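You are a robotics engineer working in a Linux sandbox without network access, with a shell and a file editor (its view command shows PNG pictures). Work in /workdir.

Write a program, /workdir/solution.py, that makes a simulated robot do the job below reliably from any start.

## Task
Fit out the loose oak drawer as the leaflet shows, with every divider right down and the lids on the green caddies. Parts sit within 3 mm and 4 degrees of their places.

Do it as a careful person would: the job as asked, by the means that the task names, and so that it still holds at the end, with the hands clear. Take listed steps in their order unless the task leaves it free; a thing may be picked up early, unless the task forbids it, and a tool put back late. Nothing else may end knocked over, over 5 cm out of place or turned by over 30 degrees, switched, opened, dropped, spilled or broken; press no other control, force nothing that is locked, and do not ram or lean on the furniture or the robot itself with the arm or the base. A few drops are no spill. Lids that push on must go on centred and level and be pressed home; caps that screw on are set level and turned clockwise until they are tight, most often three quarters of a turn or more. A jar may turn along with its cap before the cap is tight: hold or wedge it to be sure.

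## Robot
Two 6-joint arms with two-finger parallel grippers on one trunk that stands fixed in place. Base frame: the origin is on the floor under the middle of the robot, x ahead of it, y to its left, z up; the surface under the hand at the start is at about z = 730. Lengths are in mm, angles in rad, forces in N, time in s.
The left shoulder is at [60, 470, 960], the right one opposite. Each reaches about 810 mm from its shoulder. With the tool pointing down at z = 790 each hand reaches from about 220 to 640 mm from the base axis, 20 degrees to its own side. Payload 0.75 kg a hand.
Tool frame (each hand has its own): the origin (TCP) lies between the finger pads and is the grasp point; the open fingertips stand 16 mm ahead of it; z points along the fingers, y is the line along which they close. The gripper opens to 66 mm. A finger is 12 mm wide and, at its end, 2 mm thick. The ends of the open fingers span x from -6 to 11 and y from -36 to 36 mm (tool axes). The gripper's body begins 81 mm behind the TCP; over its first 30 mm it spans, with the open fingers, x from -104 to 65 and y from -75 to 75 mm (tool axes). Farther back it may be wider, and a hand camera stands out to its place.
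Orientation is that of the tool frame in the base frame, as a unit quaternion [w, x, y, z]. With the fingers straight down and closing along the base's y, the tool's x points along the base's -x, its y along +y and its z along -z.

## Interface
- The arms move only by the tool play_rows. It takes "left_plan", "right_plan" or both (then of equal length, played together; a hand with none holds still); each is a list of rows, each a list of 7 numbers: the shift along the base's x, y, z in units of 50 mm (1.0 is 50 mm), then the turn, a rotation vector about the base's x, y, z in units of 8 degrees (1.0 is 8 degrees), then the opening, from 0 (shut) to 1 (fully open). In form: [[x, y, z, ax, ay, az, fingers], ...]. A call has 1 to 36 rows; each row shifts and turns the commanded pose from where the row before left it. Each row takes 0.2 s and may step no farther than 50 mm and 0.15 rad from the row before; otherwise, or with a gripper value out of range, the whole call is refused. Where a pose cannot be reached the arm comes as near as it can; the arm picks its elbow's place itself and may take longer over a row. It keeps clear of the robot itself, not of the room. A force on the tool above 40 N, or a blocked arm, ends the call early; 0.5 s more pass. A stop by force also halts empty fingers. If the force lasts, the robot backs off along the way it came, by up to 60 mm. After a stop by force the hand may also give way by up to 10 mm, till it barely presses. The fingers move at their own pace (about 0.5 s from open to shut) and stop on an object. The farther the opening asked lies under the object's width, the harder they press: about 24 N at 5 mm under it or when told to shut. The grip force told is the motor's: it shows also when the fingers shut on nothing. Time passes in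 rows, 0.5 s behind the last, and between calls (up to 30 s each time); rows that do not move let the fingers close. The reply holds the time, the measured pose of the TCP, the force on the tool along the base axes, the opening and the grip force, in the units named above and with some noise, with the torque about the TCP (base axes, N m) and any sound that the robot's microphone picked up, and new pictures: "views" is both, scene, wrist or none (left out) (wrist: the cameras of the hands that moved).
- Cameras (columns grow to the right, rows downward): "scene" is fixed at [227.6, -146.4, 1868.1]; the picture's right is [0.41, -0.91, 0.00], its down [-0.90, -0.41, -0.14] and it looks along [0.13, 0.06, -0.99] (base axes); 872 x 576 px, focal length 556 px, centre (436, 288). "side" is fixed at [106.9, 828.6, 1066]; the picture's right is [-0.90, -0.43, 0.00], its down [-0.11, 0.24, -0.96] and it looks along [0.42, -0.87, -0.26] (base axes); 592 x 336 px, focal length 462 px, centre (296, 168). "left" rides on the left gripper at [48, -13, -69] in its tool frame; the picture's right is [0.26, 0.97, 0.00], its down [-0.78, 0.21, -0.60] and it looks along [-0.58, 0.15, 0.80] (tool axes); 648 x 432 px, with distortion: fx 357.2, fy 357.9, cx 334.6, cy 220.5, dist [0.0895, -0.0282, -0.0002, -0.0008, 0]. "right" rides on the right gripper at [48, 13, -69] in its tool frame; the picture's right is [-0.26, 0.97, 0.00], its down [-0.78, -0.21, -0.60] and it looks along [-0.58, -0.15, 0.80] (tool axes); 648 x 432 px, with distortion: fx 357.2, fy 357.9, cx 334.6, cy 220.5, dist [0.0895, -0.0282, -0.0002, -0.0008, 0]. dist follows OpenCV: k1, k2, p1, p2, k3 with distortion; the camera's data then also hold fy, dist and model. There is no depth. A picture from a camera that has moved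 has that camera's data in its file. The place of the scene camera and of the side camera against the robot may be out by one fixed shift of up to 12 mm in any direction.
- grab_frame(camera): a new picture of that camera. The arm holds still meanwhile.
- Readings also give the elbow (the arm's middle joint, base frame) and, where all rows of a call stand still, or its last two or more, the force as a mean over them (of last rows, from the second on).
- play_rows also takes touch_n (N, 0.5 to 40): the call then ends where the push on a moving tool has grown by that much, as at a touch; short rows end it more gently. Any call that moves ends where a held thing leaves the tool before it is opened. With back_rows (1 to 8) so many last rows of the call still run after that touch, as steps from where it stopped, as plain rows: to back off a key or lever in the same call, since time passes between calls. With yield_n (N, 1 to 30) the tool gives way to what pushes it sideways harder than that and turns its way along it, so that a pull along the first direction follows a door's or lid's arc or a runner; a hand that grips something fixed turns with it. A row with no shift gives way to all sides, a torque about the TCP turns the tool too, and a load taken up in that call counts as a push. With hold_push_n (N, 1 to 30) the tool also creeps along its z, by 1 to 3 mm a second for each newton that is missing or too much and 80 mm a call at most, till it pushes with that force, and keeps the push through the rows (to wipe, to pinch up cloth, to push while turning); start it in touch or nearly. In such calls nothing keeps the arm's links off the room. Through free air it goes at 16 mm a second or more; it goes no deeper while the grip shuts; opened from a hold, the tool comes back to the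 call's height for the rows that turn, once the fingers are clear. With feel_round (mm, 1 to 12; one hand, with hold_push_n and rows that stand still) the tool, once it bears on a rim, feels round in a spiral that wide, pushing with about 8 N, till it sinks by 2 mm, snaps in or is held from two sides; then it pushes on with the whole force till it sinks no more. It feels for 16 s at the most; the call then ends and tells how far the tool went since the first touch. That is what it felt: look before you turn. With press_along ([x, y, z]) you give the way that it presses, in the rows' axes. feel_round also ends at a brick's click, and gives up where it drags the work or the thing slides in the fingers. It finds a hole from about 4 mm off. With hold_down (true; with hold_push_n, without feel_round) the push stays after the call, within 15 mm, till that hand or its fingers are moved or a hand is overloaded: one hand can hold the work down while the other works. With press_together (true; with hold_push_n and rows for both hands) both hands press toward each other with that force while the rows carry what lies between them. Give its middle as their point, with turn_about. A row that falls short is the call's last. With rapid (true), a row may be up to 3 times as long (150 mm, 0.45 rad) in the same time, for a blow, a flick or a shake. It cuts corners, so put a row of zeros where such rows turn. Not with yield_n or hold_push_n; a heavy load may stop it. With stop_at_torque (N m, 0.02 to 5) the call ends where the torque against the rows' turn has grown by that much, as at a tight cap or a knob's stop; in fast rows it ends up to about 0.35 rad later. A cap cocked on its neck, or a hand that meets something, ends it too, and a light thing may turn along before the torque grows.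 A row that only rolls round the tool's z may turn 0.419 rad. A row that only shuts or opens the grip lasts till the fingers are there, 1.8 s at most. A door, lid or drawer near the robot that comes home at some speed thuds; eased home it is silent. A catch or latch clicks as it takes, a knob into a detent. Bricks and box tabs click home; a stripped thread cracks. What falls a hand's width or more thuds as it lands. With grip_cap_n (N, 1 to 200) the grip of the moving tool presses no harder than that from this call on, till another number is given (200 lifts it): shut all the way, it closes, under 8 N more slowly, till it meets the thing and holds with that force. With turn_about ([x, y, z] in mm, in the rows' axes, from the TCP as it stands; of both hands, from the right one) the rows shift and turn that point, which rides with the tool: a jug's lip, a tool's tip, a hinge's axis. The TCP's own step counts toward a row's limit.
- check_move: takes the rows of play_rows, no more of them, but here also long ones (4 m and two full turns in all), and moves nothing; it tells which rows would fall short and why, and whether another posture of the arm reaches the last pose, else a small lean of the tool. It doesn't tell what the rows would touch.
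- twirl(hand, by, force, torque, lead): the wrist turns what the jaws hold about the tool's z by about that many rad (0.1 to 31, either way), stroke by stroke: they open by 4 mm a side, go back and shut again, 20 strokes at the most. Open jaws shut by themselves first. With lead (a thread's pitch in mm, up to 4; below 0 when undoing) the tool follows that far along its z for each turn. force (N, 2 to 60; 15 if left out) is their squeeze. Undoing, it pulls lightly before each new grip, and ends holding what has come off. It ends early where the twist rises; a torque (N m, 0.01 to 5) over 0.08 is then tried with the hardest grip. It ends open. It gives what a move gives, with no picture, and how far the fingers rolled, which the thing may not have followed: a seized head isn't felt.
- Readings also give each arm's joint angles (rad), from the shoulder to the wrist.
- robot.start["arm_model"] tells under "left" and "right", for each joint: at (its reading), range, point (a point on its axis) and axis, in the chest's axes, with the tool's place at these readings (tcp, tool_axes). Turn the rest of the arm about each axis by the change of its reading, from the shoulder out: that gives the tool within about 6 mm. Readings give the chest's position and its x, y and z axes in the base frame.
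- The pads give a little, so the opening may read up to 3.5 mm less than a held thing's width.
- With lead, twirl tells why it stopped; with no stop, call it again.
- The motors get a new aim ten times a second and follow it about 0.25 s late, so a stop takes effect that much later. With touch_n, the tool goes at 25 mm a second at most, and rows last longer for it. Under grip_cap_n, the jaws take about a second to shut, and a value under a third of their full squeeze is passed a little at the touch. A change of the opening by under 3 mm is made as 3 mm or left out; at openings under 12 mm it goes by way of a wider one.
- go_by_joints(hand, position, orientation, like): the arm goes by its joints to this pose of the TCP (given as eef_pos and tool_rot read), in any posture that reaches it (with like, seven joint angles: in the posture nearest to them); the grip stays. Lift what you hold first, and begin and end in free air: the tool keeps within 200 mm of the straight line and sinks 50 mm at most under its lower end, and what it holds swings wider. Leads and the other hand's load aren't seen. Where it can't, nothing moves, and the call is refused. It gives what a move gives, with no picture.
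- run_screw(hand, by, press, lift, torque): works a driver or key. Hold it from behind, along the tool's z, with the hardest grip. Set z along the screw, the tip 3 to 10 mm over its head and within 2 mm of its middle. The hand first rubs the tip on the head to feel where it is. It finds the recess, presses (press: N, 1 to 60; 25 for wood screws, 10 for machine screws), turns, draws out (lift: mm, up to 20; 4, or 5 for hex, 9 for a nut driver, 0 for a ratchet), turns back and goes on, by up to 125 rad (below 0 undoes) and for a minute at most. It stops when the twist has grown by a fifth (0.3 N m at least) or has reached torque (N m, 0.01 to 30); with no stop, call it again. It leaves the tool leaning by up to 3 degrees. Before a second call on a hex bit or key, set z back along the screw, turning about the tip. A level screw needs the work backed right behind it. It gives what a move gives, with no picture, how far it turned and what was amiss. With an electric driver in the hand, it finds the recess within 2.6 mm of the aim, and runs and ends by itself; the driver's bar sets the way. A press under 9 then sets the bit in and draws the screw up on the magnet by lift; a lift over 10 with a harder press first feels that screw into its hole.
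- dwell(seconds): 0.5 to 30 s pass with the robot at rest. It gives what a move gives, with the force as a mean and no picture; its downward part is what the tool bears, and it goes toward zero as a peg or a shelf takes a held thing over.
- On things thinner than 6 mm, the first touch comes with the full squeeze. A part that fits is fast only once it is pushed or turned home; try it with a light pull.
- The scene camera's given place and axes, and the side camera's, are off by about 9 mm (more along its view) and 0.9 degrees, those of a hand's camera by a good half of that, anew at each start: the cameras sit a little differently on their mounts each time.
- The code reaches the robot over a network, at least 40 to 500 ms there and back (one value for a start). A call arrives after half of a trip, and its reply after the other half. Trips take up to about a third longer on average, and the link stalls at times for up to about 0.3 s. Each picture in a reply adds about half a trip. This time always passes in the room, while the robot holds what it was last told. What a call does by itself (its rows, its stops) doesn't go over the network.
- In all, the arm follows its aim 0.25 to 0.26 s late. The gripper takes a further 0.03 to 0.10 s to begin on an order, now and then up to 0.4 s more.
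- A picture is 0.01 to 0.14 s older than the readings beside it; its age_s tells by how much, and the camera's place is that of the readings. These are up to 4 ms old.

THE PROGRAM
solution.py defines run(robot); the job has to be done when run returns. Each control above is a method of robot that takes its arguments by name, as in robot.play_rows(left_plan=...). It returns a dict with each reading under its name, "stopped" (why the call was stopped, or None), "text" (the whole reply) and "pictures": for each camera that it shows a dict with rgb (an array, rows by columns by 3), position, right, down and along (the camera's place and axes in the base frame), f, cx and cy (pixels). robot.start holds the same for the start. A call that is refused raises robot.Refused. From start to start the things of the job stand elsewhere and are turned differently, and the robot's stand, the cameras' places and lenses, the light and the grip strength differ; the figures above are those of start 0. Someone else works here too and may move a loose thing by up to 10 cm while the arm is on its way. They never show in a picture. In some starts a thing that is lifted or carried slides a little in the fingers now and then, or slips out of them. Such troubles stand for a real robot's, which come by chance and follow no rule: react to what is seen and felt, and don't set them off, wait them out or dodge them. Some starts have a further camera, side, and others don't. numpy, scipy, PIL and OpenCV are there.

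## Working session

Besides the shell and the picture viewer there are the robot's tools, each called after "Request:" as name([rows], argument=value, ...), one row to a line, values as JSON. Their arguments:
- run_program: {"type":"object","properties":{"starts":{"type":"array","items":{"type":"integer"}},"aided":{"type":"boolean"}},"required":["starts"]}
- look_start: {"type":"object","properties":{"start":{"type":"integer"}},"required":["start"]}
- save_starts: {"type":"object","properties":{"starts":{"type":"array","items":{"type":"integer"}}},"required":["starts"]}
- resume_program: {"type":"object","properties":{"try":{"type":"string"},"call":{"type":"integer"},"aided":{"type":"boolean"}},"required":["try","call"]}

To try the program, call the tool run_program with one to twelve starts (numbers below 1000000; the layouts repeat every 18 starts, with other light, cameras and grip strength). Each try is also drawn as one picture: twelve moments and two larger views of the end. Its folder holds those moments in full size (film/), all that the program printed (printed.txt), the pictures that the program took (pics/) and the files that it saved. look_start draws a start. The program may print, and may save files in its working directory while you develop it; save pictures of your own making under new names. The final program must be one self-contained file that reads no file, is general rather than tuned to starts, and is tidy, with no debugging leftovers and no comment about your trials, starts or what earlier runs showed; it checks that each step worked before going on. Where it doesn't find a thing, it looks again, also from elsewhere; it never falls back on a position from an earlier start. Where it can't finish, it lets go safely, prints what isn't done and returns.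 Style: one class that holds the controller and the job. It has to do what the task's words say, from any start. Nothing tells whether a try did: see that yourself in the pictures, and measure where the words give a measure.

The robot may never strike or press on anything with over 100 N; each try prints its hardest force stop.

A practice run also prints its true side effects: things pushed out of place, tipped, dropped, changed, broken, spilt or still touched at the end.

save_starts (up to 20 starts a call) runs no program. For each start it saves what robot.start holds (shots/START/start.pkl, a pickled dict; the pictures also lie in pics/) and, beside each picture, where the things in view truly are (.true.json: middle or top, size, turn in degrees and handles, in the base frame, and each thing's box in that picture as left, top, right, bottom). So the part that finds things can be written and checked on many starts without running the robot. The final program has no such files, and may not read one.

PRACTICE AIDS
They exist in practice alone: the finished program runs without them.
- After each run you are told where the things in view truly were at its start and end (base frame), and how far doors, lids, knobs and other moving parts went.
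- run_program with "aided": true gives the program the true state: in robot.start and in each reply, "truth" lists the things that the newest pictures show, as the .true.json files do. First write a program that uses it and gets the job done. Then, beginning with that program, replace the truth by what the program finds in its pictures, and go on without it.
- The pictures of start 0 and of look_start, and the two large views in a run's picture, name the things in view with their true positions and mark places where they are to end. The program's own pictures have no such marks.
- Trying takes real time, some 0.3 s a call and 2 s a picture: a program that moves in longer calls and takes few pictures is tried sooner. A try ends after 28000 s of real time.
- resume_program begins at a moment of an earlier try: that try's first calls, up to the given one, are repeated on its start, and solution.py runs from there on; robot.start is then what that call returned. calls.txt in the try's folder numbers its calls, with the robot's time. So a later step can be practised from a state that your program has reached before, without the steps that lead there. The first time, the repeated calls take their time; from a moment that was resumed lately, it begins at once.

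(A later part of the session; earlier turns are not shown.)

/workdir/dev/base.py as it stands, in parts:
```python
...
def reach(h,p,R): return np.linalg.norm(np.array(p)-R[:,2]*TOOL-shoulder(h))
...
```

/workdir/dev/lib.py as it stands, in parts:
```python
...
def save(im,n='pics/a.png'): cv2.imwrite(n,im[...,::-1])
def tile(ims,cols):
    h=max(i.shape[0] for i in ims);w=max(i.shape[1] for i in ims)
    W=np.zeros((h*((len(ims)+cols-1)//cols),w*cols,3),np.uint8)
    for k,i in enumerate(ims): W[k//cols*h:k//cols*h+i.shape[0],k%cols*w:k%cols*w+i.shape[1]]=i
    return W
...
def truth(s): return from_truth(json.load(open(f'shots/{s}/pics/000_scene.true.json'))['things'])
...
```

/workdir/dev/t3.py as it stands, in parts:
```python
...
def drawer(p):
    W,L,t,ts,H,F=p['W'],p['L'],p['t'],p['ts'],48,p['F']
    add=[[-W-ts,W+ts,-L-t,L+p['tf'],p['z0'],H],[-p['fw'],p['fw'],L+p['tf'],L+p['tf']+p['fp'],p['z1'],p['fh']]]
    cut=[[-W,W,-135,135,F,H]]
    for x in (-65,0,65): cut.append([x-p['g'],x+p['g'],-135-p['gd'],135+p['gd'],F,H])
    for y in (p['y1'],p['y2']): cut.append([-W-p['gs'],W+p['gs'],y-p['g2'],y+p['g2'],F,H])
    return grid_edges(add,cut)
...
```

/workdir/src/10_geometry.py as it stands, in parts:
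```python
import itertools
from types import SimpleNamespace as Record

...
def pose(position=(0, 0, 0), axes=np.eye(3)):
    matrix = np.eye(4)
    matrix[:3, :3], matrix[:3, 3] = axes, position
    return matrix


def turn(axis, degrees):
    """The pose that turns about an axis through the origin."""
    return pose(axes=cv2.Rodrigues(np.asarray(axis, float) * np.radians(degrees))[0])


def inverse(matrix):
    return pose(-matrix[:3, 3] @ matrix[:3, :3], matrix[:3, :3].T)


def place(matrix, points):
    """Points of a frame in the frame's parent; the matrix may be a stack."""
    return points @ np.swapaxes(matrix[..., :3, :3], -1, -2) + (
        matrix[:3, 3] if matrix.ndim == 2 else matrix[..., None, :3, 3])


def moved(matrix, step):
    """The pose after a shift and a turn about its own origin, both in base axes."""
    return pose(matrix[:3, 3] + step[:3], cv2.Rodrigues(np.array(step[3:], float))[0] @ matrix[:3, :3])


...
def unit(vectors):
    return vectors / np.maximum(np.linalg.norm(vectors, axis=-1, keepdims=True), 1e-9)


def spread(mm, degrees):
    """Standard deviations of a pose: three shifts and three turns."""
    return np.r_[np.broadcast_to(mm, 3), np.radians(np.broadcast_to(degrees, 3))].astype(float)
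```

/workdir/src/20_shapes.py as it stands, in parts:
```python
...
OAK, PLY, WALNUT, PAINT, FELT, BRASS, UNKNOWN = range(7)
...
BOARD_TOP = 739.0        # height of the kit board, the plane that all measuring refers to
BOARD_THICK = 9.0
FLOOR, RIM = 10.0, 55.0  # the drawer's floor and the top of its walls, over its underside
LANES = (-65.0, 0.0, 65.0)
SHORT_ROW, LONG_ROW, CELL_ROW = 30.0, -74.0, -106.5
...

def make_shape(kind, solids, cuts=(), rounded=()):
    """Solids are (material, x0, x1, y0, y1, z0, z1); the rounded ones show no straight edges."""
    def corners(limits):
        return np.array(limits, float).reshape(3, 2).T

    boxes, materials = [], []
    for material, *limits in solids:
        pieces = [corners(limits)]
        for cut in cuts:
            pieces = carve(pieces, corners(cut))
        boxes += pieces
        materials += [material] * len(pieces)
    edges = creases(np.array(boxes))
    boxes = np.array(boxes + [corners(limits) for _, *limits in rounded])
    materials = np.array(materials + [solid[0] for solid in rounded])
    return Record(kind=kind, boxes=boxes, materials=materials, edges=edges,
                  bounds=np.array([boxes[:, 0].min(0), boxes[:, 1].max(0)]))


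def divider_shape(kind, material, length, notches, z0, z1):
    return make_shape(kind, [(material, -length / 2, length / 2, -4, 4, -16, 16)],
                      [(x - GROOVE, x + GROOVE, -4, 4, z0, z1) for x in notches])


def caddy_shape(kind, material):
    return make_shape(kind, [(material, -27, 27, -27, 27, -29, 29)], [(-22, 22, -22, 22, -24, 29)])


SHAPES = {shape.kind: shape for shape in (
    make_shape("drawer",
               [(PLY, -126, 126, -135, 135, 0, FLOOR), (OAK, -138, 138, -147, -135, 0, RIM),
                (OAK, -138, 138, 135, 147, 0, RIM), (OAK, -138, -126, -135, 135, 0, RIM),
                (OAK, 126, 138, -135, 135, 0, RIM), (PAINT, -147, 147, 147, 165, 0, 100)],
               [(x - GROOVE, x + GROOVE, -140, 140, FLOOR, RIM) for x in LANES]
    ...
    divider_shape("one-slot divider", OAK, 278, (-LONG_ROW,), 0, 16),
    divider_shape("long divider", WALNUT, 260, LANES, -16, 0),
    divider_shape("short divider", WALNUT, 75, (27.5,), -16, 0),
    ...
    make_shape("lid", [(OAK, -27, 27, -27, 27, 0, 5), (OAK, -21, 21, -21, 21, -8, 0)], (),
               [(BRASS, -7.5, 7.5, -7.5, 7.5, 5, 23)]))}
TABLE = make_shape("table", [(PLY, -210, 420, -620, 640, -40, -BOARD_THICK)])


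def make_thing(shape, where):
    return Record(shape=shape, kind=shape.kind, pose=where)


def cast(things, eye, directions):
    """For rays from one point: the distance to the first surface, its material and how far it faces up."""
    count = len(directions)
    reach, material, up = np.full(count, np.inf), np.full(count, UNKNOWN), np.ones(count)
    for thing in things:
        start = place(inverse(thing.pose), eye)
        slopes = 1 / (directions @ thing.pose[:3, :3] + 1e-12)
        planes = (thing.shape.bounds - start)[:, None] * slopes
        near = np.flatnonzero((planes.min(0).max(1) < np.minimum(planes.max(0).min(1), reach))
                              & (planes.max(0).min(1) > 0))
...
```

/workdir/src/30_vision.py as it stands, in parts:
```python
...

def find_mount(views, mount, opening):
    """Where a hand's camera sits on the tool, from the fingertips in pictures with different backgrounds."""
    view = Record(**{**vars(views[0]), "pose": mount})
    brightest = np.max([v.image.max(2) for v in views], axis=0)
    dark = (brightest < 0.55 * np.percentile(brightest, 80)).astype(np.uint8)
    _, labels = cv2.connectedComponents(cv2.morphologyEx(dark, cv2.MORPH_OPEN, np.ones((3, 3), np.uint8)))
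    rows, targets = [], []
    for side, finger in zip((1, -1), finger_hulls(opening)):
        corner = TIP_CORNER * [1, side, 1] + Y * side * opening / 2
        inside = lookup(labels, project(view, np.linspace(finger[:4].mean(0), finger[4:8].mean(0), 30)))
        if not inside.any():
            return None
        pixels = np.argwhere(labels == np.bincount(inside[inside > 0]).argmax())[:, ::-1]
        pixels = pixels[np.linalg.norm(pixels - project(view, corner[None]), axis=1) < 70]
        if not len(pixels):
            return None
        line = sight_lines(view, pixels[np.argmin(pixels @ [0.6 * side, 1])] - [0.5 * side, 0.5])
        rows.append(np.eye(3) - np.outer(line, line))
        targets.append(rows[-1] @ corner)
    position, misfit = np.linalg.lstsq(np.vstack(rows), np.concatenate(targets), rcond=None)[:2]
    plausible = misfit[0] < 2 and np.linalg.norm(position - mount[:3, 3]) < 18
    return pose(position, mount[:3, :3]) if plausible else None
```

```bash
cd /workdir; python3 - <<'E'
import re
p='src/10_geometry.py'; s=open(p).read()
s=s.replace("import itertools\n","import heapq\nimport itertools\n")
s=s[:s.index("def spread")]+'''def spread(mm, degrees):
    """The covariance of a pose with these standard deviations of its shifts and turns."""
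    return np.diag(np.r_[np.broadcast_to(mm, 3), np.radians(np.broadcast_to(degrees, 3))] ** 2)


def carried(covariance, frame, point):
    """A covariance given in a frame's own axes, as it shows at a point in base axes."""
    transfer = np.kron(np.eye(2), frame[:3, :3])
    transfer[:3, 3:] = np.cross(frame[:3, :3].T, point - frame[:3, 3]).T
    return transfer @ covariance @ transfer.T


def block(xs, ys, zs):
    return np.array(list(itertools.product(xs, ys, zs)), float)
'''
open(p,'w').write(s)

p='src/20_shapes.py'; s=open(p).read()
s=s.replace('''def make_shape(kind, solids, cuts=(), rounded=()):
    """Solids are (material, x0, x1, y0, y1, z0, z1); the rounded ones show no straight edges."""
    def corners(limits):
        return np.array(limits, float).reshape(3, 2).T

''','''def corners(limits):
    return np.array(limits, float).reshape(3, 2).T


def skin(boxes, pitch):
    """Points on the surfaces of boxes."""
    points = []
    for box in boxes:
        grid = block(*[np.linspace(low, high, int(np.ceil((high - low) / pitch)) + 1) for low, high in box.T])
        points.append(grid[((grid == box[0]) | (grid == box[1])).any(1)])
    return np.concatenate(points)


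def make_shape(kind, solids, cuts=(), rounded=(), turns=1):
    """Solids are (material, x0, x1, y0, y1, z0, z1); the rounded ones show no straight edges.
    The shape looks the same in so many `turns` about its upright axis."""
''')
s=s.replace('''                  bounds=np.array([boxes[:, 0].min(0), boxes[:, 1].max(0)]))''','''                  bounds=np.array([boxes[:, 0].min(0), boxes[:, 1].max(0)]),
                  solids=np.array([corners(limits) for _, *limits in (*solids, *rounded)]),
                  symmetries=[turn(Z, 360 * k / turns) for k in range(turns)])''')
s=s.replace('''def divider_shape(kind, material, length, notches, z0, z1):''','''def divider_shape(kind, material, length, notches, z0, z1, turns=1):''')
s=s.replace('''z0, z1) for x in notches])''','''z0, z1) for x in notches], turns=turns)''')
s=s.replace('''[(-22, 22, -22, 22, -24, 29)])''','''[(-22, 22, -22, 22, -24, 29)], turns=4)''')
s=s.replace('''260, LANES, -16, 0),''','''260, LANES, -16, 0, turns=2),''')
s=s.replace('''[(BRASS, -7.5, 7.5, -7.5, 7.5, 5, 23)]))}''','''[(BRASS, -7.5, 7.5, -7.5, 7.5, 5, 23)], turns=4))}''')
s=s.replace('''-40, -BOARD_THICK)])
''','''-40, -BOARD_THICK)])
BACKDROP = make_shape("leaflet and tool block",
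                      [(UNKNOWN, 215, 260, -130, 300, -9, 100), (UNKNOWN, 245, 360, -130, 300, 100, 270),
                       (UNKNOWN, 219, 289, -360, -170, -9, 55), (UNKNOWN, 232, 276, -255, -200, 55, 220),
                       (UNKNOWN, 236, 272, -335, -295, 55, 200)])

# The places of the leaflet, step by step: the kind of part and its pose in the drawer.
ALONG_LANE = turn(Z, -90)
STEPS = [[("one-slot divider", pose([0, 0, FLOOR + 16]) @ ALONG_LANE)]
         + [("lane divider", pose([x, 0, FLOOR + 16]) @ ALONG_LANE) for x in (LANES[2], LANES[0])],
         [("long divider", pose([0, LONG_ROW, FLOOR + 16]))],
         [("short divider", pose([x, SHORT_ROW, FLOOR + 16]) @ turn(Z, 180 * (x > 0))) for x in (92.5, -92.5)],
         [("green caddy", pose([x, CELL_ROW, FLOOR + 29])) for x in (97.5, -97.5)]
         + [("walnut caddy", pose([x, CELL_ROW, FLOOR + 29])) for x in (32.5, -32.5)],
         [("lid", pose([x, CELL_ROW, FLOOR + 58])) for x in (97.5, -97.5)]]
''')
open(p,'w').write(s)

p='src/30_vision.py'; s=open(p).read()
s=s[:s.index("\n\ndef find_mount")]
open(p,'w').write(s)
E
cat > src/25_arm.py <<'E'


# ---------------------------------------------------------------- the arm

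SIDE = {"left": -1, "right": 1}
DOWN = turn(Y, 180)      # fingers straight down, closing along the base's y
FULL_OPENING, TIP = 66.0, 16.0
UPPER_ARM, FOREARM, HAND = np.array([60.0, 0, 300]), 300.0, 199.7
LONGEST = 588.0          # the greatest distance from shoulder to wrist that is used; the arm is straight at 606
JOINT_RANGE = np.array([[-2.9, -1.7, 0.1, -2.85, 0.25, -2.85], [2.9, 1.16, 2.9, 2.85, 2.1, 2.85]])


def shoulder(hand):
    return np.array([60.0, -470.0 * SIDE[hand], 960.0])


def links(hand, joints):
    """The frames of the six joints, then that of the tool."""
    angles = np.degrees(joints) * [SIDE[hand], 1, 1, SIDE[hand], 1, SIDE[hand]]
    frames = [pose(shoulder(hand))]
    for shift, axis, angle in zip((0 * Z, 0 * Z, UPPER_ARM, FOREARM * Z, 0 * Z, 0 * Z), (Z, Y, Y, Z, Y, Z), angles):
        frames.append(frames[-1] @ pose(shift) @ turn(axis, angle))
    return frames[1:] + [frames[-1] @ pose(HAND * Z)]


def joints_for(hand, tool):
    """Joint angles for a tool pose, with the elbow up."""
    upper, lean = np.linalg.norm(UPPER_ARM), np.arctan2(UPPER_ARM[0], UPPER_ARM[2])
    span = tool[:3, 3] - HAND * tool[:3, 2] - shoulder(hand)
    bend = np.arccos(np.clip((span @ span - upper ** 2 - FOREARM ** 2) / (2 * upper * FOREARM), -1, 1))
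    swing = np.arctan2(span[1], span[0])
    lift = np.arctan2(np.hypot(*span[:2]), span[2]) - np.arctan2(FOREARM * np.sin(bend), upper + FOREARM * np.cos(bend))
    rest = (turn(Z, np.degrees(swing)) @ turn(Y, np.degrees(lift + bend)))[:3, :3].T @ tool[:3, :3]
    roll, pitch, twist = np.arctan2(rest[1, 2], rest[0, 2]), np.arccos(rest[2, 2]), np.arctan2(rest[2, 1], -rest[2, 0])
    return np.array([swing * SIDE[hand], lift - lean, bend + lean, roll * SIDE[hand], pitch, twist * SIDE[hand]])


def make_arm(hand, reading, mount):
    """All that is known of one arm.

    `errors` are what the readings get wrong: six joint angles, the shoulder's place and the camera's mount.
    A joint trails its `aim` by `sag`, and by `play` more in the direction that it last moved."""
    joints = joints_for(hand, reading)
    error_sizes = np.r_[0.025, 0.025, 0.03, 0.05, 0.05, 0.04, 20, 20, 8, 7, 7, 7, np.radians([1, 1, 1])]
    return Record(hand=hand, mount=mount, joints=joints, goal=joints, aim=joints, opening=FULL_OPENING,
                  errors=np.zeros(15), error_doubt=np.diag(error_sizes ** 2), looks=0,
                  sag=np.zeros(6), play=np.array([3.5, 22, 7, 4, 4, 4.5]) / 1e3,
                  lag_doubt=np.array([np.diag([0.015, size]) ** 2 for size in (0.002, 0.008, 0.004, 0.003, 0.003, 0.002)]),
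                  held=None, grasp=None, grip=None)


def tool_at(arm, joints, errors=None):
    """Where the tool truly is at these readings."""
    errors = arm.errors if errors is None else errors
    return pose(errors[6:9]) @ links(arm.hand, joints + errors[:6])[-1]


def camera_at(arm, tool, errors=None):
    return tool @ moved(arm.mount, (arm.errors if errors is None else errors)[9:])


def readings_for(arm, tool):
    return joints_for(arm.hand, pose(-arm.errors[6:9]) @ tool) - arm.errors[:6]


def span(arm, tool):
    """From the shoulder to the wrist."""
    return tool[:3, 3] - HAND * tool[:3, 2] - shoulder(arm.hand) - arm.errors[6:9]


def strain(arm, tool):
    """How awkward a tool pose is for the arm; infinite where it is out of reach."""
    length = np.linalg.norm(span(arm, tool))
    if not 230 < length < LONGEST or tool[2, 2] > -0.3:
        return np.inf
    joints = readings_for(arm, tool)
    margin = np.minimum(joints - JOINT_RANGE[0], JOINT_RANGE[1] - joints)[3:].min()
    if (np.clip(joints, *JOINT_RANGE) != joints).any():
        return np.inf
    return (max(length - 530, 0) / 45) ** 2 + (max(0.3 - margin, 0) / 0.25) ** 2


def raised(arm, tool, height):
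    """The tool pose lifted to a height, and drawn in toward the shoulder if the arm is too short for that."""
    tool = pose(Z * max(height - tool[2, 3], 0)) @ tool
    *level, up = span(arm, tool)
    excess = np.hypot(*level) - np.sqrt(max((LONGEST + 2) ** 2 - up ** 2, 0))
    return pose(-unit(np.r_[level, 0]) * max(excess, 0)) @ tool


# ---------------------------------------------------------------- the room that a hand needs

# Cross-sections of a finger, from the tip back: z, then from and to in x, and in y outward from its pad.
FINGER = np.array([[TIP, -3, 7, 0, 2], [-20, -19, 21, 3, 17], [-44, -25, 27, 5, 25], [-70, -19, 19, 7, 25]])
PALM = np.array([corners(limits) for limits in ((-32, 34, -76, 76, -106, -70), (30, 68, -26, 26, -88, -64),
                                                (-106, -25, -24, 24, -134, -88), (-36, 36, -36, 36, -225, -100))])
PALM_POINTS = skin(PALM, 16)
FOREARM_BOX = corners((-45, 45, -45, 45, -45, FOREARM + 45))


def finger_sections(depths):
    return np.array([np.interp(-np.asarray(depths, float), -FINGER[:, 0], column) for column in FINGER.T]).T


FINGER_POINTS = np.concatenate([block(np.linspace(x0, x1, 3 + int((x1 - x0) / 14)), (y0, y1), [z]) for z, x0, x1, y0, y1
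                                in finger_sections([16, 12, 8, 3, -2, -8, -14, -20, -28, -36, -44, -53, -62])])


def hand_points(opening):
    """Points on the hand's surface, in tool axes."""
    finger = FINGER_POINTS + Y * opening / 2
    return np.r_[finger, finger * [1, -1, 1], PALM_POINTS]


def hand_obstacle(tool, opening):
    """The hand as a thing for the other one to keep clear of."""
    sections = finger_sections([16, 10, 4, -4, -12, -20, -32, -44, -70])
    boxes = [corners((min(a[1], b[1]), max(a[2], b[2]), -b[4] - opening / 2, b[4] + opening / 2, b[0], a[0]))
             for a, b in zip(sections, sections[1:])]
    return obstacle(np.r_[boxes, PALM], tool)


def obstacle(boxes, where):
    return Record(pose=where, shape=Record(solids=boxes, bounds=np.array([boxes[:, 0].min(0), boxes[:, 1].max(0)])))


def forearm_frame(arm, tool):
    return pose(arm.errors[6:9]) @ links(arm.hand, readings_for(arm, tool) + arm.errors[:6])[2]


def arm_hulls(arm, tool, opening):
    """Point sets in the base frame whose convex hulls cover the arm."""
    finger = np.concatenate([block((x0, x1), (y0, y1), [z]) for z, x0, x1, y0, y1 in FINGER]) + Y * opening / 2
    hulls = [place(tool, hull) for hull in (finger, finger * [1, -1, 1], *(block(*box.T) for box in PALM))]
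    forearm = place(forearm_frame(arm, tool), block(*FOREARM_BOX.T))
    return hulls + [forearm, np.r_[forearm[::2], shoulder(arm.hand) + block(*[(-55, 55)] * 3)]]


def clearance(points, things, enough=30.0):
    """The least distance from the points to the things, up to `enough`."""
    for thing in things:
        local = place(inverse(thing.pose), points)
        local = local[((local > thing.shape.bounds[0] - enough) & (local < thing.shape.bounds[1] + enough)).all(1)]
        if len(local):
            gaps = np.maximum(thing.shape.solids[:, None, 0] - local, local - thing.shape.solids[:, None, 1])
            enough = min(enough, np.sqrt((np.maximum(gaps, 0) ** 2).sum(2).min()))
            if enough == 0:
                break
    return enough
E
cat > src/35_planning.py <<'E'


# ---------------------------------------------------------------- grasps and routes

HAND_OVER_COST = 2.5


def grasps_on(shape):
    """The ways to pinch a part: the tool's pose in the part's frame, the width between the pads and a cost."""
    is_divider, is_lid = shape.kind.endswith("divider"), shape.kind == "lid"
    holds = [(shape.solids[0], np.eye(4), 18 if is_divider else 12, 4.0 * is_lid)]
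    if is_lid:
        holds += [(shape.solids[-1], turn(Z, angle), 13, angle / 150) for angle in (0, 45)]
    grasps = []
    for (box, twist, depth, base_cost), (across, down, along), sign in itertools.product(
            holds, itertools.permutations(np.eye(3)), (-1, 1)):
        width, height, length = (box[1] - box[0]) @ np.c_[across, down, along]
        if width > 56 or (width < 20 and is_lid and sign * down[2] >= 0):
            continue
        room = int(length / 2 - 14) if length > 60 else 0
        depth = min(depth, height + 3 if is_lid and height < 6 else height - 1.5)
        for shift, lean, side in itertools.product(np.linspace(-room, room, 1 + 2 * (room > 0) + 2 * (room // 30)),
                                                   (0, -12, 12, -24, 24, -34, 34, -45, 45), (-1, 1)):
            sine, cosine = np.sin(np.radians(lean)), np.cos(np.radians(lean))
            approach = sign * down * cosine + along * sine
            pad = box.mean(0) + along * shift + sign * down * (depth - height / 2 - 4 * cosine - 5 * abs(sine))
            axes = np.c_[np.cross(side * across, approach), side * across, approach]
            tool = twist @ pose(pad - (TIP - 4) * approach - 2 * axes[:, 0], axes)
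            patch = pad + block((-6, 0, 6), (-1, 1), [0]) @ [along, across * (width / 2 - 1), down]
            on_wood = ((patch[:, None] >= shape.boxes[:, 0]) & (patch[:, None] <= shape.boxes[:, 1])).all(2).any(1)
            itself = [make_thing(shape, np.eye(4))]
            if (on_wood.all() or not is_divider) and clearance(place(tool, PALM_POINTS), itself) > 7 and (
                    clearance(place(tool, hand_points(width + 2)), itself) > 0.5 or twist[0, 1]):
                cost = base_cost + (shift / 90) ** 2 + (lean / 40) ** 2 + 1.5 * (is_divider and width > 10)
                grasps.append(Record(pose=tool, width=width, cost=cost))
    return grasps


def stance_cost(arm, tool, opening, obstacles):
    """What it costs to have the hand there, coming from behind it or from above."""
    cost = strain(arm, tool)
    if cost == np.inf or tool[2, 2] > -0.6 or strain(arm, pose(20 * Z) @ tool) == np.inf:
        return np.inf
    room = clearance(place(tool, hand_points(opening)), obstacles, 6)
    if room < 0.8:
        return np.inf
    behind = np.r_[place(tool, PALM_POINTS), place(tool @ pose(-30 * Z), hand_points(opening))]
    room_behind = clearance(behind, obstacles, 15)
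    return np.inf if room_behind < 4 else cost + (1 - room / 6) ** 2 + 2 * (1 - room_behind / 15) ** 2


def ways_to_pick(arms, part, grasps, obstacles):
    """For each hand and grasp that can take the part: the cost and the opening to come with."""
    ways = {}
    for arm, (index, grasp) in itertools.product(arms.values(), enumerate(grasps)):
        for spare, extra in ((24, 0), (10, 0.7)):
            opening = min(grasp.width + spare, FULL_OPENING)
            cost = stance_cost(arm, part.pose @ grasp.pose, opening, obstacles) + extra + grasp.cost / 2
            if cost < np.inf:
                ways[arm.hand, index] = Record(cost=cost, opening=opening)
                break
    return ways


def ways_to_put(arms, grasps, targets, obstacles):
    """For each hand and grasp that can bring the part to one of the target poses: the cost and that target."""
    ways = {}
    for arm, (index, grasp), target in itertools.product(arms.values(), enumerate(grasps), targets):
        cost = stance_cost(arm, target.pose @ grasp.pose, grasp.width + 8, obstacles) + grasp.cost
        if cost < ways.get((arm.hand, index), Record(cost=np.inf)).cost:
            ways[arm.hand, index] = Record(cost=cost, target=target)
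    return ways


def meeting(giver, given, taker, taken):
    """The pose in which a part can pass from one grasp to another, or None."""
    gap = clearance(place(taken.pose, hand_points(taken.width + 16)), [hand_obstacle(given.pose, given.width + 16)])
    if gap < 9:
        return None
    wrists = {arm.hand: place(grasp.pose, -HAND * Z) for arm, grasp in ((giver, given), (taker, taken))}
    left = unit(wrists["left"] - wrists["right"])
    up = -given.pose[:3, 2] - taken.pose[:3, 2]
    up = unit(up - left * (left @ up))
    level = inverse(pose((given.pose[:3, 3] + taken.pose[:3, 3]) / 2, np.c_[np.cross(left, up), left, up]))
    best, least = None, np.inf
    for ahead, yaw, pitch in itertools.product((330, 390), (0, -25, 25), (0, -20)):
        where = pose([ahead, 0, BOARD_TOP + 200]) @ turn(Z, yaw) @ turn(Y, pitch) @ level
        cost = (abs(yaw) + abs(pitch)) / 100 + sum(strain(arm, where @ grasp.pose @ pose(-back * Z)) for back in (0, 40)
                                                   for arm, grasp in ((giver, given), (taker, taken)))
        if cost < least and np.linalg.det(level) > 0.5:
            best, least = where, cost
    return best


def find_route(arms, grasps, starts, ends):
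    """The cheapest series of holds (hand, grasp) from a start to an end, and its cost."""
    def rest(hold):
        return ends[hold].cost if hold in ends else HAND_OVER_COST + cheapest[hold[0]]

    cheapest = {hand: min([way.cost + HAND_OVER_COST * (hold[0] == hand) for hold, way in ends.items()] + [np.inf])
                for hand in arms}
    queue = sorted((way.cost + rest(hold), way.cost, (hold,)) for hold, way in starts.items())
    reached = set()
    for _ in range(6000 * bool(ends)):
        if not queue:
            break
        total, cost, route = heapq.heappop(queue)
        hand, index = route[-1]
        if route[-1] in reached or len(route) > 1 and meeting(
                arms[route[-2][0]], grasps[route[-2][1]], arms[hand], grasps[index]) is None:
            continue
        if route[-1] in ends:
            return route, total
        reached.add(route[-1])
        other = "left" if hand == "right" else "right"
        for hold in itertools.product([other], range(len(grasps))):
            if hold in ends or len(route) == 1:
                onward = cost + HAND_OVER_COST + (0 if hold in ends else grasps[hold[1]].cost / 2)
                heapq.heappush(queue, (onward + rest(hold), onward, route + (hold,)))
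    return None, np.inf
E
cat > dev/t20.py <<'E'
exec(open('dev/lib.py').read())
import time
G={k:grasps_on(s) for k,s in SHAPES.items() if k not in('drawer','board')}
print({k:len(g) for k,g in G.items()})
arms={h:make_arm(h,pose([300,-150*SIDE[h],1000])@DOWN,np.eye(4)) for h in SIDE}
for s in map(int,sys.argv[2:]):
    T=truth(s); board=[t for t in T if t.kind=='board'][0]; dr=[t for t in T if t.kind=='drawer'][0]
    fixed=[board,make_thing(TABLE,board.pose),make_thing(BACKDROP,board.pose),dr]
    parts=[t for t in T if t.kind in G]
    home=dr.pose.copy(); dr.pose=pose(-X*float(sys.argv[1]))@dr.pose; line=[]; t0=time.time()
    for step in STEPS:
        for kind,P in step:
            c=[p for p in parts if p.kind==kind and not hasattr(p,'done')]
            if not c: line.append('missing'); continue
            p=c[0]; obs=fixed+[q for q in parts if q is not p]
            st=ways_to_pick(arms,p,G[kind],obs); en=ways_to_put(arms,G[kind],[Record(pose=dr.pose@P@y) for y in p.shape.symmetries],obs)
            r,cost=find_route(arms,G[kind],st,en)
            line.append('%s %s %.1f'%(kind[:4],''.join(h[0] for h,_ in r) if r else '-%d/%d'%(len(st),len(en)),cost))
            p.done=1; p.pose=dr.pose@P
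    print(s,home[:2,3],'|'.join(line),'%.0fs'%(time.time()-t0))
E
python3 dev/t20.py 0 0 1 2 9 17; python3 dev/t20.py 100 0 1 2 9 17
```

```text
{'lane divider': 627, 'one-slot divider': 672, 'long divider': 458, 'short divider': 180, 'green caddy': 144, 'walnut caddy': 144, 'lid': 216}
0 [470.  -98.5] one- -0/74 inf|lane lr 3.3|lane l 1.8|long lr 3.1|shor rlr 7.2|shor r 0.1|gree r 0.8|gree r 0.7|waln r 0.7|waln r 0.7|lid r 0.2|lid r 0.0 5s
1 [520.    2.5] one- l 2.3|lane -56/0 inf|lane l 0.7|long lr 3.5|shor -0/0 inf|shor r 2.1|gree r 2.6|gree r 0.7|waln r 1.4|waln r 0.8|lid r 1.8|lid r 0.1 3s
2 [420.   52.5] one- l 0.1|lane l 1.0|lane l 0.0|long l 0.9|shor -16/10 inf|shor r 2.7|gree r 1.6|gree r 0.7|waln r 0.9|waln r 0.7|lid r 1.0|lid r 0.0 5s
9 [570.  -48.5] one- lr 4.8|lane -74/0 inf|lane lr 3.2|long lr 3.5|shor -0/0 inf|shor -0/3 inf|gree r 3.0|gree r 0.7|waln r 1.5|waln r 0.8|lid r 2.3|lid r 0.2 3s
17 [420.    1.5] one- l 0.4|lane l 2.2|lane l 0.3|long l 3.0|shor -10/7 inf|shor -0/20 inf|gree r 1.1|gree r 0.7|waln r 0.7|waln r 0.7|lid r 0.4|lid r 0.0 5s
{'lane divider': 627, 'one-slot divider': 672, 'long divider': 458, 'short divider': 180, 'green caddy': 144, 'walnut caddy': 144, 'lid': 216}
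0 [470.  -98.5] one- lr 4.4|lane l 2.8|lane l 0.6|long lr 3.1|shor r 0.9|shor r 0.1|gree r 0.7|gree r 0.7|waln r 0.7|waln r 0.7|lid r 0.0|lid r 0.0 5s
1 [520.    2.5] one- l 0.3|lane l 1.4|lane l 0.1|long lr 3.5|shor -0/8 inf|shor r 0.3|gree r 1.1|gree r 0.7|waln r 0.7|waln r 0.8|lid r 0.4|lid r 0.1 4s
2 [420.   52.5] one- l 0.0|lane l 0.0|lane l 0.0|long l 0.2|shor -16/16 inf|shor r 0.8|gree r 0.8|gree r 0.7|waln r 0.7|waln r 0.7|lid r 0.1|lid r 0.0 7s
9 [570.  -48.5] one- l 1.9|lane lr 3.8|lane l 0.8|long lr 3.5|shor -0/0 inf|shor -0/14 inf|gree r 1.2|gree r 0.7|waln r 0.8|waln r 0.7|lid r 0.5|lid r 0.2 4s
17 [420.    1.5] one- l 0.0|lane l 0.5|lane l 0.0|long l 1.2|shor r 1.7|shor -0/30 inf|gree r 0.7|gree r 0.7|waln r 0.7|waln r 0.7|lid r 0.1|lid r 0.0 5s
```

```bash
cd /workdir; cat > dev/t21.py <<'E'
exec(open('dev/lib.py').read())
G=grasps_on(SHAPES['short divider'])
arms={h:make_arm(h,pose([300,-150*SIDE[h],1000])@DOWN,np.eye(4)) for h in SIDE}
for s in range(18):
    T=truth(s); board=[t for t in T if t.kind=='board'][0]; dr=[t for t in T if t.kind=='drawer'][0]
    fixed=[board,make_thing(TABLE,board.pose),make_thing(BACKDROP,board.pose),dr]
    parts=[t for t in T if t.kind not in('board','drawer')]
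    line=[]
    for p in parts:
        if p.kind!='short divider': continue
        obs=fixed+[q for q in parts if q is not p]
        st=ways_to_pick(arms,p,G,obs)
        L=min(np.linalg.norm(span(arms['right'],p.pose@g.pose)) for g in G if (p.pose@g.pose)[2,2]<-.6)
        line.append('%s yaw %4d tilt %2d n %3d best %.1f minL %d'%(p.pose[:3,3].astype(int),np.degrees(np.arctan2(p.pose[1,0],p.pose[0,0])),p.tilt,len(st),min([w.cost for w in st.values()]+[99]),L))
    print(s,dr.pose[:2,3],' | '.join(line))
E
python3 dev/t21.py
```

```text
0 [470.  -98.5] [ 580 -315  759] yaw    0 tilt  0 n  19 best 0.1 minL 380 | [ 605 -461  755] yaw  -97 tilt  0 n  49 best 0.1 minL 539
1 [520.    2.5] [ 697 -201  755] yaw  130 tilt  0 n   0 best 99.0 minL 663 | [ 573 -289  755] yaw   50 tilt  0 n  29 best 0.0 minL 405
2 [420.   52.5] [ 582 -159  755] yaw   59 tilt  0 n  16 best 0.2 minL 464 | [ 474 -254  755] yaw  -40 tilt  0 n  42 best 0.0 minL 433
3 [470.  -48.5] [ 634 -264  755] yaw  -93 tilt  0 n   1 best 2.8 minL 568 | [ 580 -325  759] yaw    0 tilt  0 n  16 best 0.1 minL 376
4 [520.  -48.5] [ 727 -218  746] yaw  -87 tilt  0 n   0 best 99.0 minL 683 | [ 630 -325  759] yaw    0 tilt  0 n  18 best 0.1 minL 422
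5 [520.  -98.5] [ 565 -266  755] yaw  172 tilt  0 n   0 best 99.0 minL 406 | [ 633 -433  755] yaw   35 tilt  0 n  18 best 0.1 minL 436
6 [470.  -48.5] [ 580 -265  759] yaw    0 tilt  0 n  22 best 0.1 minL 403 | [ 628 -377  755] yaw   -1 tilt  0 n   9 best 0.1 minL 406
7 [470.  -97.5] [ 580 -315  759] yaw    0 tilt  0 n  13 best 0.1 minL 380 | [ 615 -444  755] yaw -110 tilt  0 n  21 best 0.1 minL 516
8 [520.    1.5] [ 623 -179  755] yaw  174 tilt  0 n   0 best 99.0 minL 500 | [ 630 -275  759] yaw    0 tilt  0 n  17 best 0.1 minL 441
9 [570.  -48.5] [ 706 -234  755] yaw   -6 tilt  0 n   0 best 99.0 minL 537 | [ 736 -334  755] yaw   70 tilt  0 n   0 best 99.0 minL 618
10 [520.  -48.5] [ 696 -247  755] yaw  -58 tilt  0 n   0 best 99.0 minL 658 | [ 630 -325  759] yaw    0 tilt  0 n  13 best 0.1 minL 422
11 [470.  -98.5] [ 580 -315  759] yaw    0 tilt  0 n  12 best 0.2 minL 380 | [ 625 -468  755] yaw   55 tilt  0 n  32 best 0.1 minL 488
12 [470.  -98.5] [ 505 -296  755] yaw -144 tilt  0 n  19 best 0.0 minL 316 | [ 537 -382  755] yaw   76 tilt  0 n  38 best 0.0 minL 445
13 [470.  -97.5] [ 680 -303  741] yaw   90 tilt 56 n   0 best 99.0 minL 621 | [ 519 -374  755] yaw  -83 tilt  0 n  42 best 0.1 minL 467
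14 [470.    1.5] [ 635 -220  755] yaw -104 tilt  0 n   2 best 0.9 minL 541 | [ 580 -275  759] yaw    0 tilt  0 n  26 best 0.1 minL 398
15 [470.  -98.5] [ 671 -300  746] yaw  -89 tilt  0 n   0 best 99.0 minL 615 | [ 548 -375  755] yaw   77 tilt  0 n  41 best 0.2 minL 457
16 [520.  -97.5] [ 557 -290  755] yaw  124 tilt  0 n  26 best 0.0 minL 513 | [ 630 -375  759] yaw    0 tilt  0 n  14 best 0.1 minL 407
17 [420.    1.5] [ 575 -189  755] yaw  175 tilt  0 n  10 best 0.2 minL 455 | [ 610 -320  755] yaw  114 tilt  0 n   0 best 99.0 minL 563
```

```bash
cd /workdir; python3 - <<'E'
p='src/35_planning.py'; s=open(p).read()
s=s.replace('''    if is_lid:
        holds +=''','''    if shape.kind == "short divider":
        holds += [(shape.solids[0], np.eye(4), 12, 0.5)]
    if is_lid:
        holds +=''')
s=s.replace('''        depth = min(depth, height + 3''','''        if depth == 12 and is_divider and width > 10:
            continue
        depth = min(depth, height + 3''')
s=s.replace('''grasps.append(Record(pose=tool, width=width, cost=cost))''','''grasps.append(Record(pose=tool, width=width, depth=depth, cost=cost))''')
a=s.index("def ways_to_pick"); b=s.index("def ways_to_put")
s=s[:a]+'''def askew(part, grasp, roll, yaw):
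    """A grasp on a divider's faces with the hand turned off them, so that the closing fingers right the part.
    Gives the tool's pose in the part's frame and the room that the part takes between the pads."""
    mouth = pose((TIP - grasp.depth) * Z)
    tool = grasp.pose @ mouth @ turn(X, roll) @ turn(Z, yaw) @ inverse(mouth)
    points = place(inverse(tool), part.shape.skin)
    across = points[(np.abs(points[:, 0] - 2) < 7 + 0.45 * (TIP - points[:, 2])) & (points[:, 2] < TIP + 2), 1]
    return tool @ pose(Y * (across.min() + across.max()) / 2), np.ptp(across)


def ways_to_pick(arms, part, grasps, obstacles, rough=False):
    """For each hand and grasp that can take the part: the cost, the tool's pose on the part and the opening."""
    ways = {}
    for arm, (index, grasp) in itertools.product(arms.values(), enumerate(grasps)):
        nominal = part.pose @ grasp.pose
        if nominal[2, 2] > -0.2 or np.linalg.norm(span(arm, nominal)) > LONGEST + 140 * rough:
            continue
        skews = itertools.product((0, -14, 14, -27, 27, -40, 40), (0, -20, 20, -40, 40))
        best = Record(cost=np.inf)
        for roll, yaw in skews if rough and grasp.width < 10 else [(0, 0)]:
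            extra = grasp.cost / 2 + bool(roll or yaw) * (1.5 + (roll / 25) ** 2 + (yaw / 25) ** 2)
            if extra > best.cost or np.linalg.norm(span(arm, nominal @ turn(X, roll) @ turn(Z, yaw))) > LONGEST + 10:
                continue
            tool, width = askew(part, grasp, roll, yaw) if roll or yaw else (grasp.pose, grasp.width)
            for spare, risk in ((22, 0), (9, 0.7)):
                opening = min(width + spare, FULL_OPENING)
                cost = stance_cost(arm, part.pose @ tool, opening, obstacles) + extra + risk
                if cost < best.cost:
                    best = ways[arm.hand, index] = Record(cost=cost, tool=tool, opening=opening)
    return ways


'''+s[b:]
s=s.replace('''    up = -given.pose[:3, 2] - taken.pose[:3, 2]
''','''    up = -given.pose[:3, 2] - taken.pose[:3, 2] + 0.05 * given.pose[:3, 0]
''').replace(" and np.linalg.det(level) > 0.5","")
open(p,'w').write(s)
p='src/25_arm.py'; s=open(p).read()
s=s.replace("tool[2, 2] > -0.3","tool[2, 2] > 0.15")
open(p,'w').write(s)
p='src/20_shapes.py'; s=open(p).read()
s=s.replace('''                  symmetries=''','''                  skin=skin([corners(solids[0][1:])], 3) if kind.endswith("divider") else None,
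                  symmetries=''')
open(p,'w').write(s)
E
cat > dev/t20.py <<'E'
exec(open('dev/lib.py').read())
import time
G={k:grasps_on(s) for k,s in SHAPES.items() if k not in('drawer','board')}
arms={h:make_arm(h,pose([300,-150*SIDE[h],1000])@DOWN,np.eye(4)) for h in SIDE}
for s in map(int,sys.argv[1:]):
    T=truth(s); board=[t for t in T if t.kind=='board'][0]; dr=[t for t in T if t.kind=='drawer'][0]
    fixed=[board,make_thing(TABLE,board.pose),make_thing(BACKDROP,board.pose),dr]
    parts=[t for t in T if t.kind in G]
    for p in parts:
        if p.tilt>80: p.pose=p.pose@turn(X,90)
    home=dr.pose.copy(); line=[]; t0=time.time()
    for step in STEPS:
        for kind,P in step:
            c=[p for p in parts if p.kind==kind and not hasattr(p,'done')]
            if not c: line.append('missing'); continue
            p=c[0]; obs=fixed+[q for q in parts if q is not p]; res=[]
            for sh in (0,90,125):
                dr.pose=pose(-X*sh)@home
                for q in parts:
                    if hasattr(q,'done'): q.pose=dr.pose@q.done
                st=ways_to_pick(arms,p,G[kind],obs); ro=''
                if min([w.cost for w in st.values()]+[9])>2: st=ways_to_pick(arms,p,G[kind],obs,True); ro='*'
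                en=ways_to_put(arms,G[kind],[Record(pose=dr.pose@P@y) for y in p.shape.symmetries],obs)
                r,cost=find_route(arms,G[kind],st,en)
                res.append((cost,'%s@%d %s%s %.1f'%(kind[:2],sh,ro,''.join(h[0] for h,_ in r) if r else '-%d/%d'%(len(st),len(en)),cost)))
                if cost<2.5: break
            b=min(res)
            if b[0]>1.5 or '@0' not in b[1]: line.append(b[1])
            p.done=P
    print(s,home[:2,3],'|'.join(line),'%.0fs'%(time.time()-t0),flush=True)
E
(python3 dev/t20.py 0 1 2 3 4 5 6 7 8 > /tmp/a.txt &  python3 dev/t20.py 9 10 11 12 13 14 15 16 17 > /tmp/b.txt; wait); cat /tmp/a.txt /tmp/b.txt
```

```text
0 [470.  -98.5] on@125 lr 4.3|la@125 l 2.1|la@0 l 1.8|lo@0 lr 3.1|sh@90 r 1.2 15s
1 [520.    2.5] on@0 l 2.3|la@90 l 1.7|lo@125 l 3.1|sh@0 *-32/0 inf|sh@0 r 2.1|gr@90 r 1.2|li@0 r 1.8 11s
2 [420.   52.5] sh@125 rl 4.8|sh@90 r 0.9|gr@0 r 1.6 7s
3 [470.  -48.5] on@0 l 2.0|la@90 l 1.8|lo@0 lr 3.2|sh@125 *r 2.6 10s
4 [520.  -48.5] on@90 l 1.0|la@125 l 1.9|la@0 l 1.7|lo@0 lr 3.5|sh@0 *-0/0 inf|gr@0 r 2.0 8s
5 [520.  -98.5] on@90 l 2.5|la@125 lr 3.1|la@90 l 1.2|lo@0 lr 3.2|sh@125 r 0.5 11s
6 [470.  -48.5] on@0 l 2.0|la@90 l 1.8|lo@0 lr 3.5|sh@125 r 4.3 8s
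7 [470.  -97.5] on@90 l 1.1|la@125 l 2.0|la@0 l 1.8|lo@125 lr 3.2|sh@90 r 1.2 9s
8 [520.    1.5] on@0 l 2.3|la@90 l 1.7|lo@125 l 2.2|sh@0 *-38/0 inf|sh@0 r 2.2|gr@90 r 1.2|wa@0 r 2.1|li@0 r 1.8 9s
9 [570.  -48.5] on@90 l 2.2|la@125 lr 3.6|la@90 l 0.9|lo@0 lr 3.5|sh@125 rlr 9.8|sh@125 *r 4.9|gr@90 r 1.2|wa@0 r 1.5|li@0 r 2.3 9s
10 [520.  -48.5] on@125 lr 5.3|la@125 l 1.9|la@0 l 1.7|lo@0 lr 3.5|sh@125 *rl 9.1|gr@0 r 1.8 13s
11 [470.  -98.5] on@90 l 1.1|la@125 l 2.1|la@0 l 1.8|lo@125 lr 3.2|sh@90 r 1.2 9s
12 [470.  -98.5] on@90 l 1.1|la@125 l 2.1|la@0 l 1.8|lo@0 lr 3.1|sh@90 r 0.3 10s
13 [470.  -97.5] on@90 l 1.1|la@125 l 2.0|la@0 l 1.8|lo@0 *-0/46 inf|sh@0 *-0/14 inf 10s
14 [470.    1.5] la@90 l 1.0|lo@90 l 1.9|sh@125 rlr 8.0|gr@0 r 1.6|gr@0 r 1.7 7s
15 [470.  -98.5] on@90 l 1.1|la@125 l 2.1|la@0 l 1.8|lo@0 lr 3.1|sh@125 *r 5.1 12s
16 [520.  -97.5] on@90 l 2.5|la@125 lr 3.1|la@90 l 1.2|lo@0 lr 3.2|sh@90 r 1.3 8s
17 [420.    1.5] la@0 l 2.2|lo@90 l 1.3|sh@90 r 1.9|sh@125 *r 3.5 13s
```

```bash
cd /workdir; sed -i 's/1 + 2 \* (room > 0) + 2 \* (room \/\/ 30)/1 + 4 * (room > 0) + 2 * (room \/\/ 55)/' src/35_planning.py; sed -i 's/line.append(b\[1\])/line.append(b[1] if b[0]<6 else str([r[1] for r in res]))/' dev/t20.py; (python3 dev/t20.py 1 4 8 9 > /tmp/a.txt &  python3 dev/t20.py 10 13 14 > /tmp/b.txt; wait); cat /tmp/a.txt /tmp/b.txt; python3 -c "
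import json
for t in json.load(open('shots/13/pics/000_scene.true.json'))['things']:
  if t['tilt']>3: print(t)"
```

```text
1 [520.    2.5] on@0 l 2.4|la@90 l 2.4|lo@125 l 3.1|['sh@0 *-54/0 inf', 'sh@90 *-64/23 inf', 'sh@125 *-66/32 inf']|sh@0 r 1.8|gr@90 r 1.2|li@0 r 1.8 13s
4 [520.  -48.5] on@90 l 1.0|la@125 l 2.1|la@0 l 1.9|lo@0 lr 3.5|['sh@0 *-0/0 inf', 'sh@90 *-0/17 inf', 'sh@125 *-0/38 inf']|gr@0 r 2.0 8s
8 [520.    1.5] on@0 l 2.4|la@90 l 2.4|lo@125 l 2.2|['sh@0 *-63/0 inf', 'sh@90 -22/23 inf', 'sh@125 rlr 9.6']|sh@0 r 2.0|gr@90 r 1.2|wa@0 r 2.1|li@0 r 1.8 11s
9 [570.  -48.5] on@90 l 2.1|la@125 lr 3.6|la@90 l 1.0|lo@0 lr 3.5|['sh@0 *-36/0 inf', 'sh@90 *-36/0 inf', 'sh@125 rlr 9.3']|sh@125 *r 4.8|gr@90 r 1.2|wa@0 r 1.5|li@0 r 2.3 11s
10 [520.  -48.5] on@125 lr 4.7|la@125 l 2.1|la@0 l 1.9|lo@0 lr 3.5|['sh@0 *-64/0 inf', 'sh@90 *rlr 10.8', 'sh@125 *rl 9.1']|gr@0 r 1.8 14s
13 [470.  -97.5] on@90 l 1.1|la@125 l 2.3|la@0 l 2.1|['lo@0 *-0/46 inf', 'lo@90 *-0/46 inf', 'lo@125 *-0/46 inf']|['sh@0 *-0/21 inf', 'sh@90 *-0/46 inf', 'sh@125 *-0/54 inf'] 12s
14 [470.    1.5] la@90 l 1.2|lo@90 l 1.9|['sh@0 -9/7 inf', 'sh@90 rlr 8.8', 'sh@125 rlr 7.9']|gr@0 r 1.6|gr@0 r 1.7 9s
{'name': 'long walnut divider', 'centre': [543.0, 389.0, 734.0], 'size': [260.0, 8.0, 32.0], 'yaw': 1.0, 'tilt': 90, 'foot_top_z': [730.0, 738.0], 'box': [196, 365, 312, 459]}
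{'name': 'short walnut divider', 'centre': [680.0, -303.0, 741.0], 'size': [75.0, 8.0, 32.0], 'yaw': 90.0, 'tilt': 56, 'foot_top_z': [729.0, 754.0], 'box': [399, 97, 430, 132]}
```

```bash
cd /workdir; cat > dev/t22.py <<'E'
exec(open('dev/lib.py').read())
ims=[]
for s,c in ((13,(415,115)),(13,(254,412))):
    im=cv2.imread(f'shots/{s}/pics/000_scene.png')[...,::-1]
    ims.append(cv2.resize(im[c[1]-70:c[1]+70,c[0]-70:c[0]+70],None,fx=4,fy=4,interpolation=cv2.INTER_CUBIC))
save(tile(ims,2))
G=grasps_on(SHAPES['short divider'])
arms={h:make_arm(h,pose([300,-150*SIDE[h],1000])@DOWN,np.eye(4)) for h in SIDE}; arm=arms['right']
T=truth(4); board=[t for t in T if t.kind=='board'][0]; dr=[t for t in T if t.kind=='drawer'][0]; dr.pose=pose(-X*125)@dr.pose
p=[t for t in T if t.kind=='short divider'][0]
obs=[make_thing(TABLE,board.pose),make_thing(BACKDROP,board.pose)]+[t for t in T if t is not p]
R=[]
for g in G:
    if g.width>10 or (p.pose@g.pose)[2,2]>-.6: continue
    for roll in (-48,-40,40,48):
        for yaw in (0,20,-20):
            t,w=askew(p,g,roll,yaw); t=p.pose@t
            if np.linalg.norm(span(arm,t))<595:
                c=[(round(clearance(place(t,hand_points(w+9)),[o]),1),o.kind) for o in obs]
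                R.append((min(c),roll,yaw,g.depth,int(np.linalg.norm(span(arm,t))),t[:3,2].round(2),t[:3,3].round(),round(w)))
for r in sorted(R,key=lambda r:-r[0][0])[:12]: print(r)
E
python3 dev/t22.py
```

```text
((np.float64(0.0), 'board'), 48, 0, 18, 582, array([ 0.74,  0.04, -0.67]), array([ 719., -193.,  752.]), 29)
((np.float64(0.0), 'board'), 48, 20, 18, 584, array([ 0.74,  0.04, -0.67]), array([ 721., -190.,  753.]), 38)
((np.float64(0.0), 'board'), 48, -20, 18, 580, array([ 0.74,  0.04, -0.67]), array([ 720., -197.,  752.]), 38)
((np.float64(0.0), 'board'), -48, 0, 18, 580, array([ 0.74,  0.04, -0.67]), array([ 719., -197.,  752.]), 29)
((np.float64(0.0), 'board'), -48, 20, 18, 582, array([ 0.74,  0.04, -0.67]), array([ 720., -193.,  752.]), 37)
((np.float64(0.0), 'board'), -48, -20, 18, 580, array([ 0.74,  0.04, -0.67]), array([ 721., -201.,  753.]), 38)
((np.float64(0.0), 'board'), 40, 0, 18, 586, array([ 0.63,  0.19, -0.75]), array([ 721., -195.,  756.]), 26)
((np.float64(0.0), 'board'), 40, 20, 18, 588, array([ 0.63,  0.19, -0.75]), array([ 723., -193.,  758.]), 33)
((np.float64(0.0), 'board'), 40, -20, 18, 584, array([ 0.63,  0.19, -0.75]), array([ 720., -198.,  755.]), 29)
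((np.float64(0.0), 'board'), 48, 0, 18, 571, array([ 0.73,  0.18, -0.65]), array([ 719., -194.,  753.]), 32)
((np.float64(0.0), 'board'), 48, 20, 18, 573, array([ 0.73,  0.18, -0.65]), array([ 721., -192.,  756.]), 39)
((np.float64(0.0), 'board'), 48, -20, 18, 569, array([ 0.73,  0.18, -0.65]), array([ 719., -199.,  752.]), 33)
```

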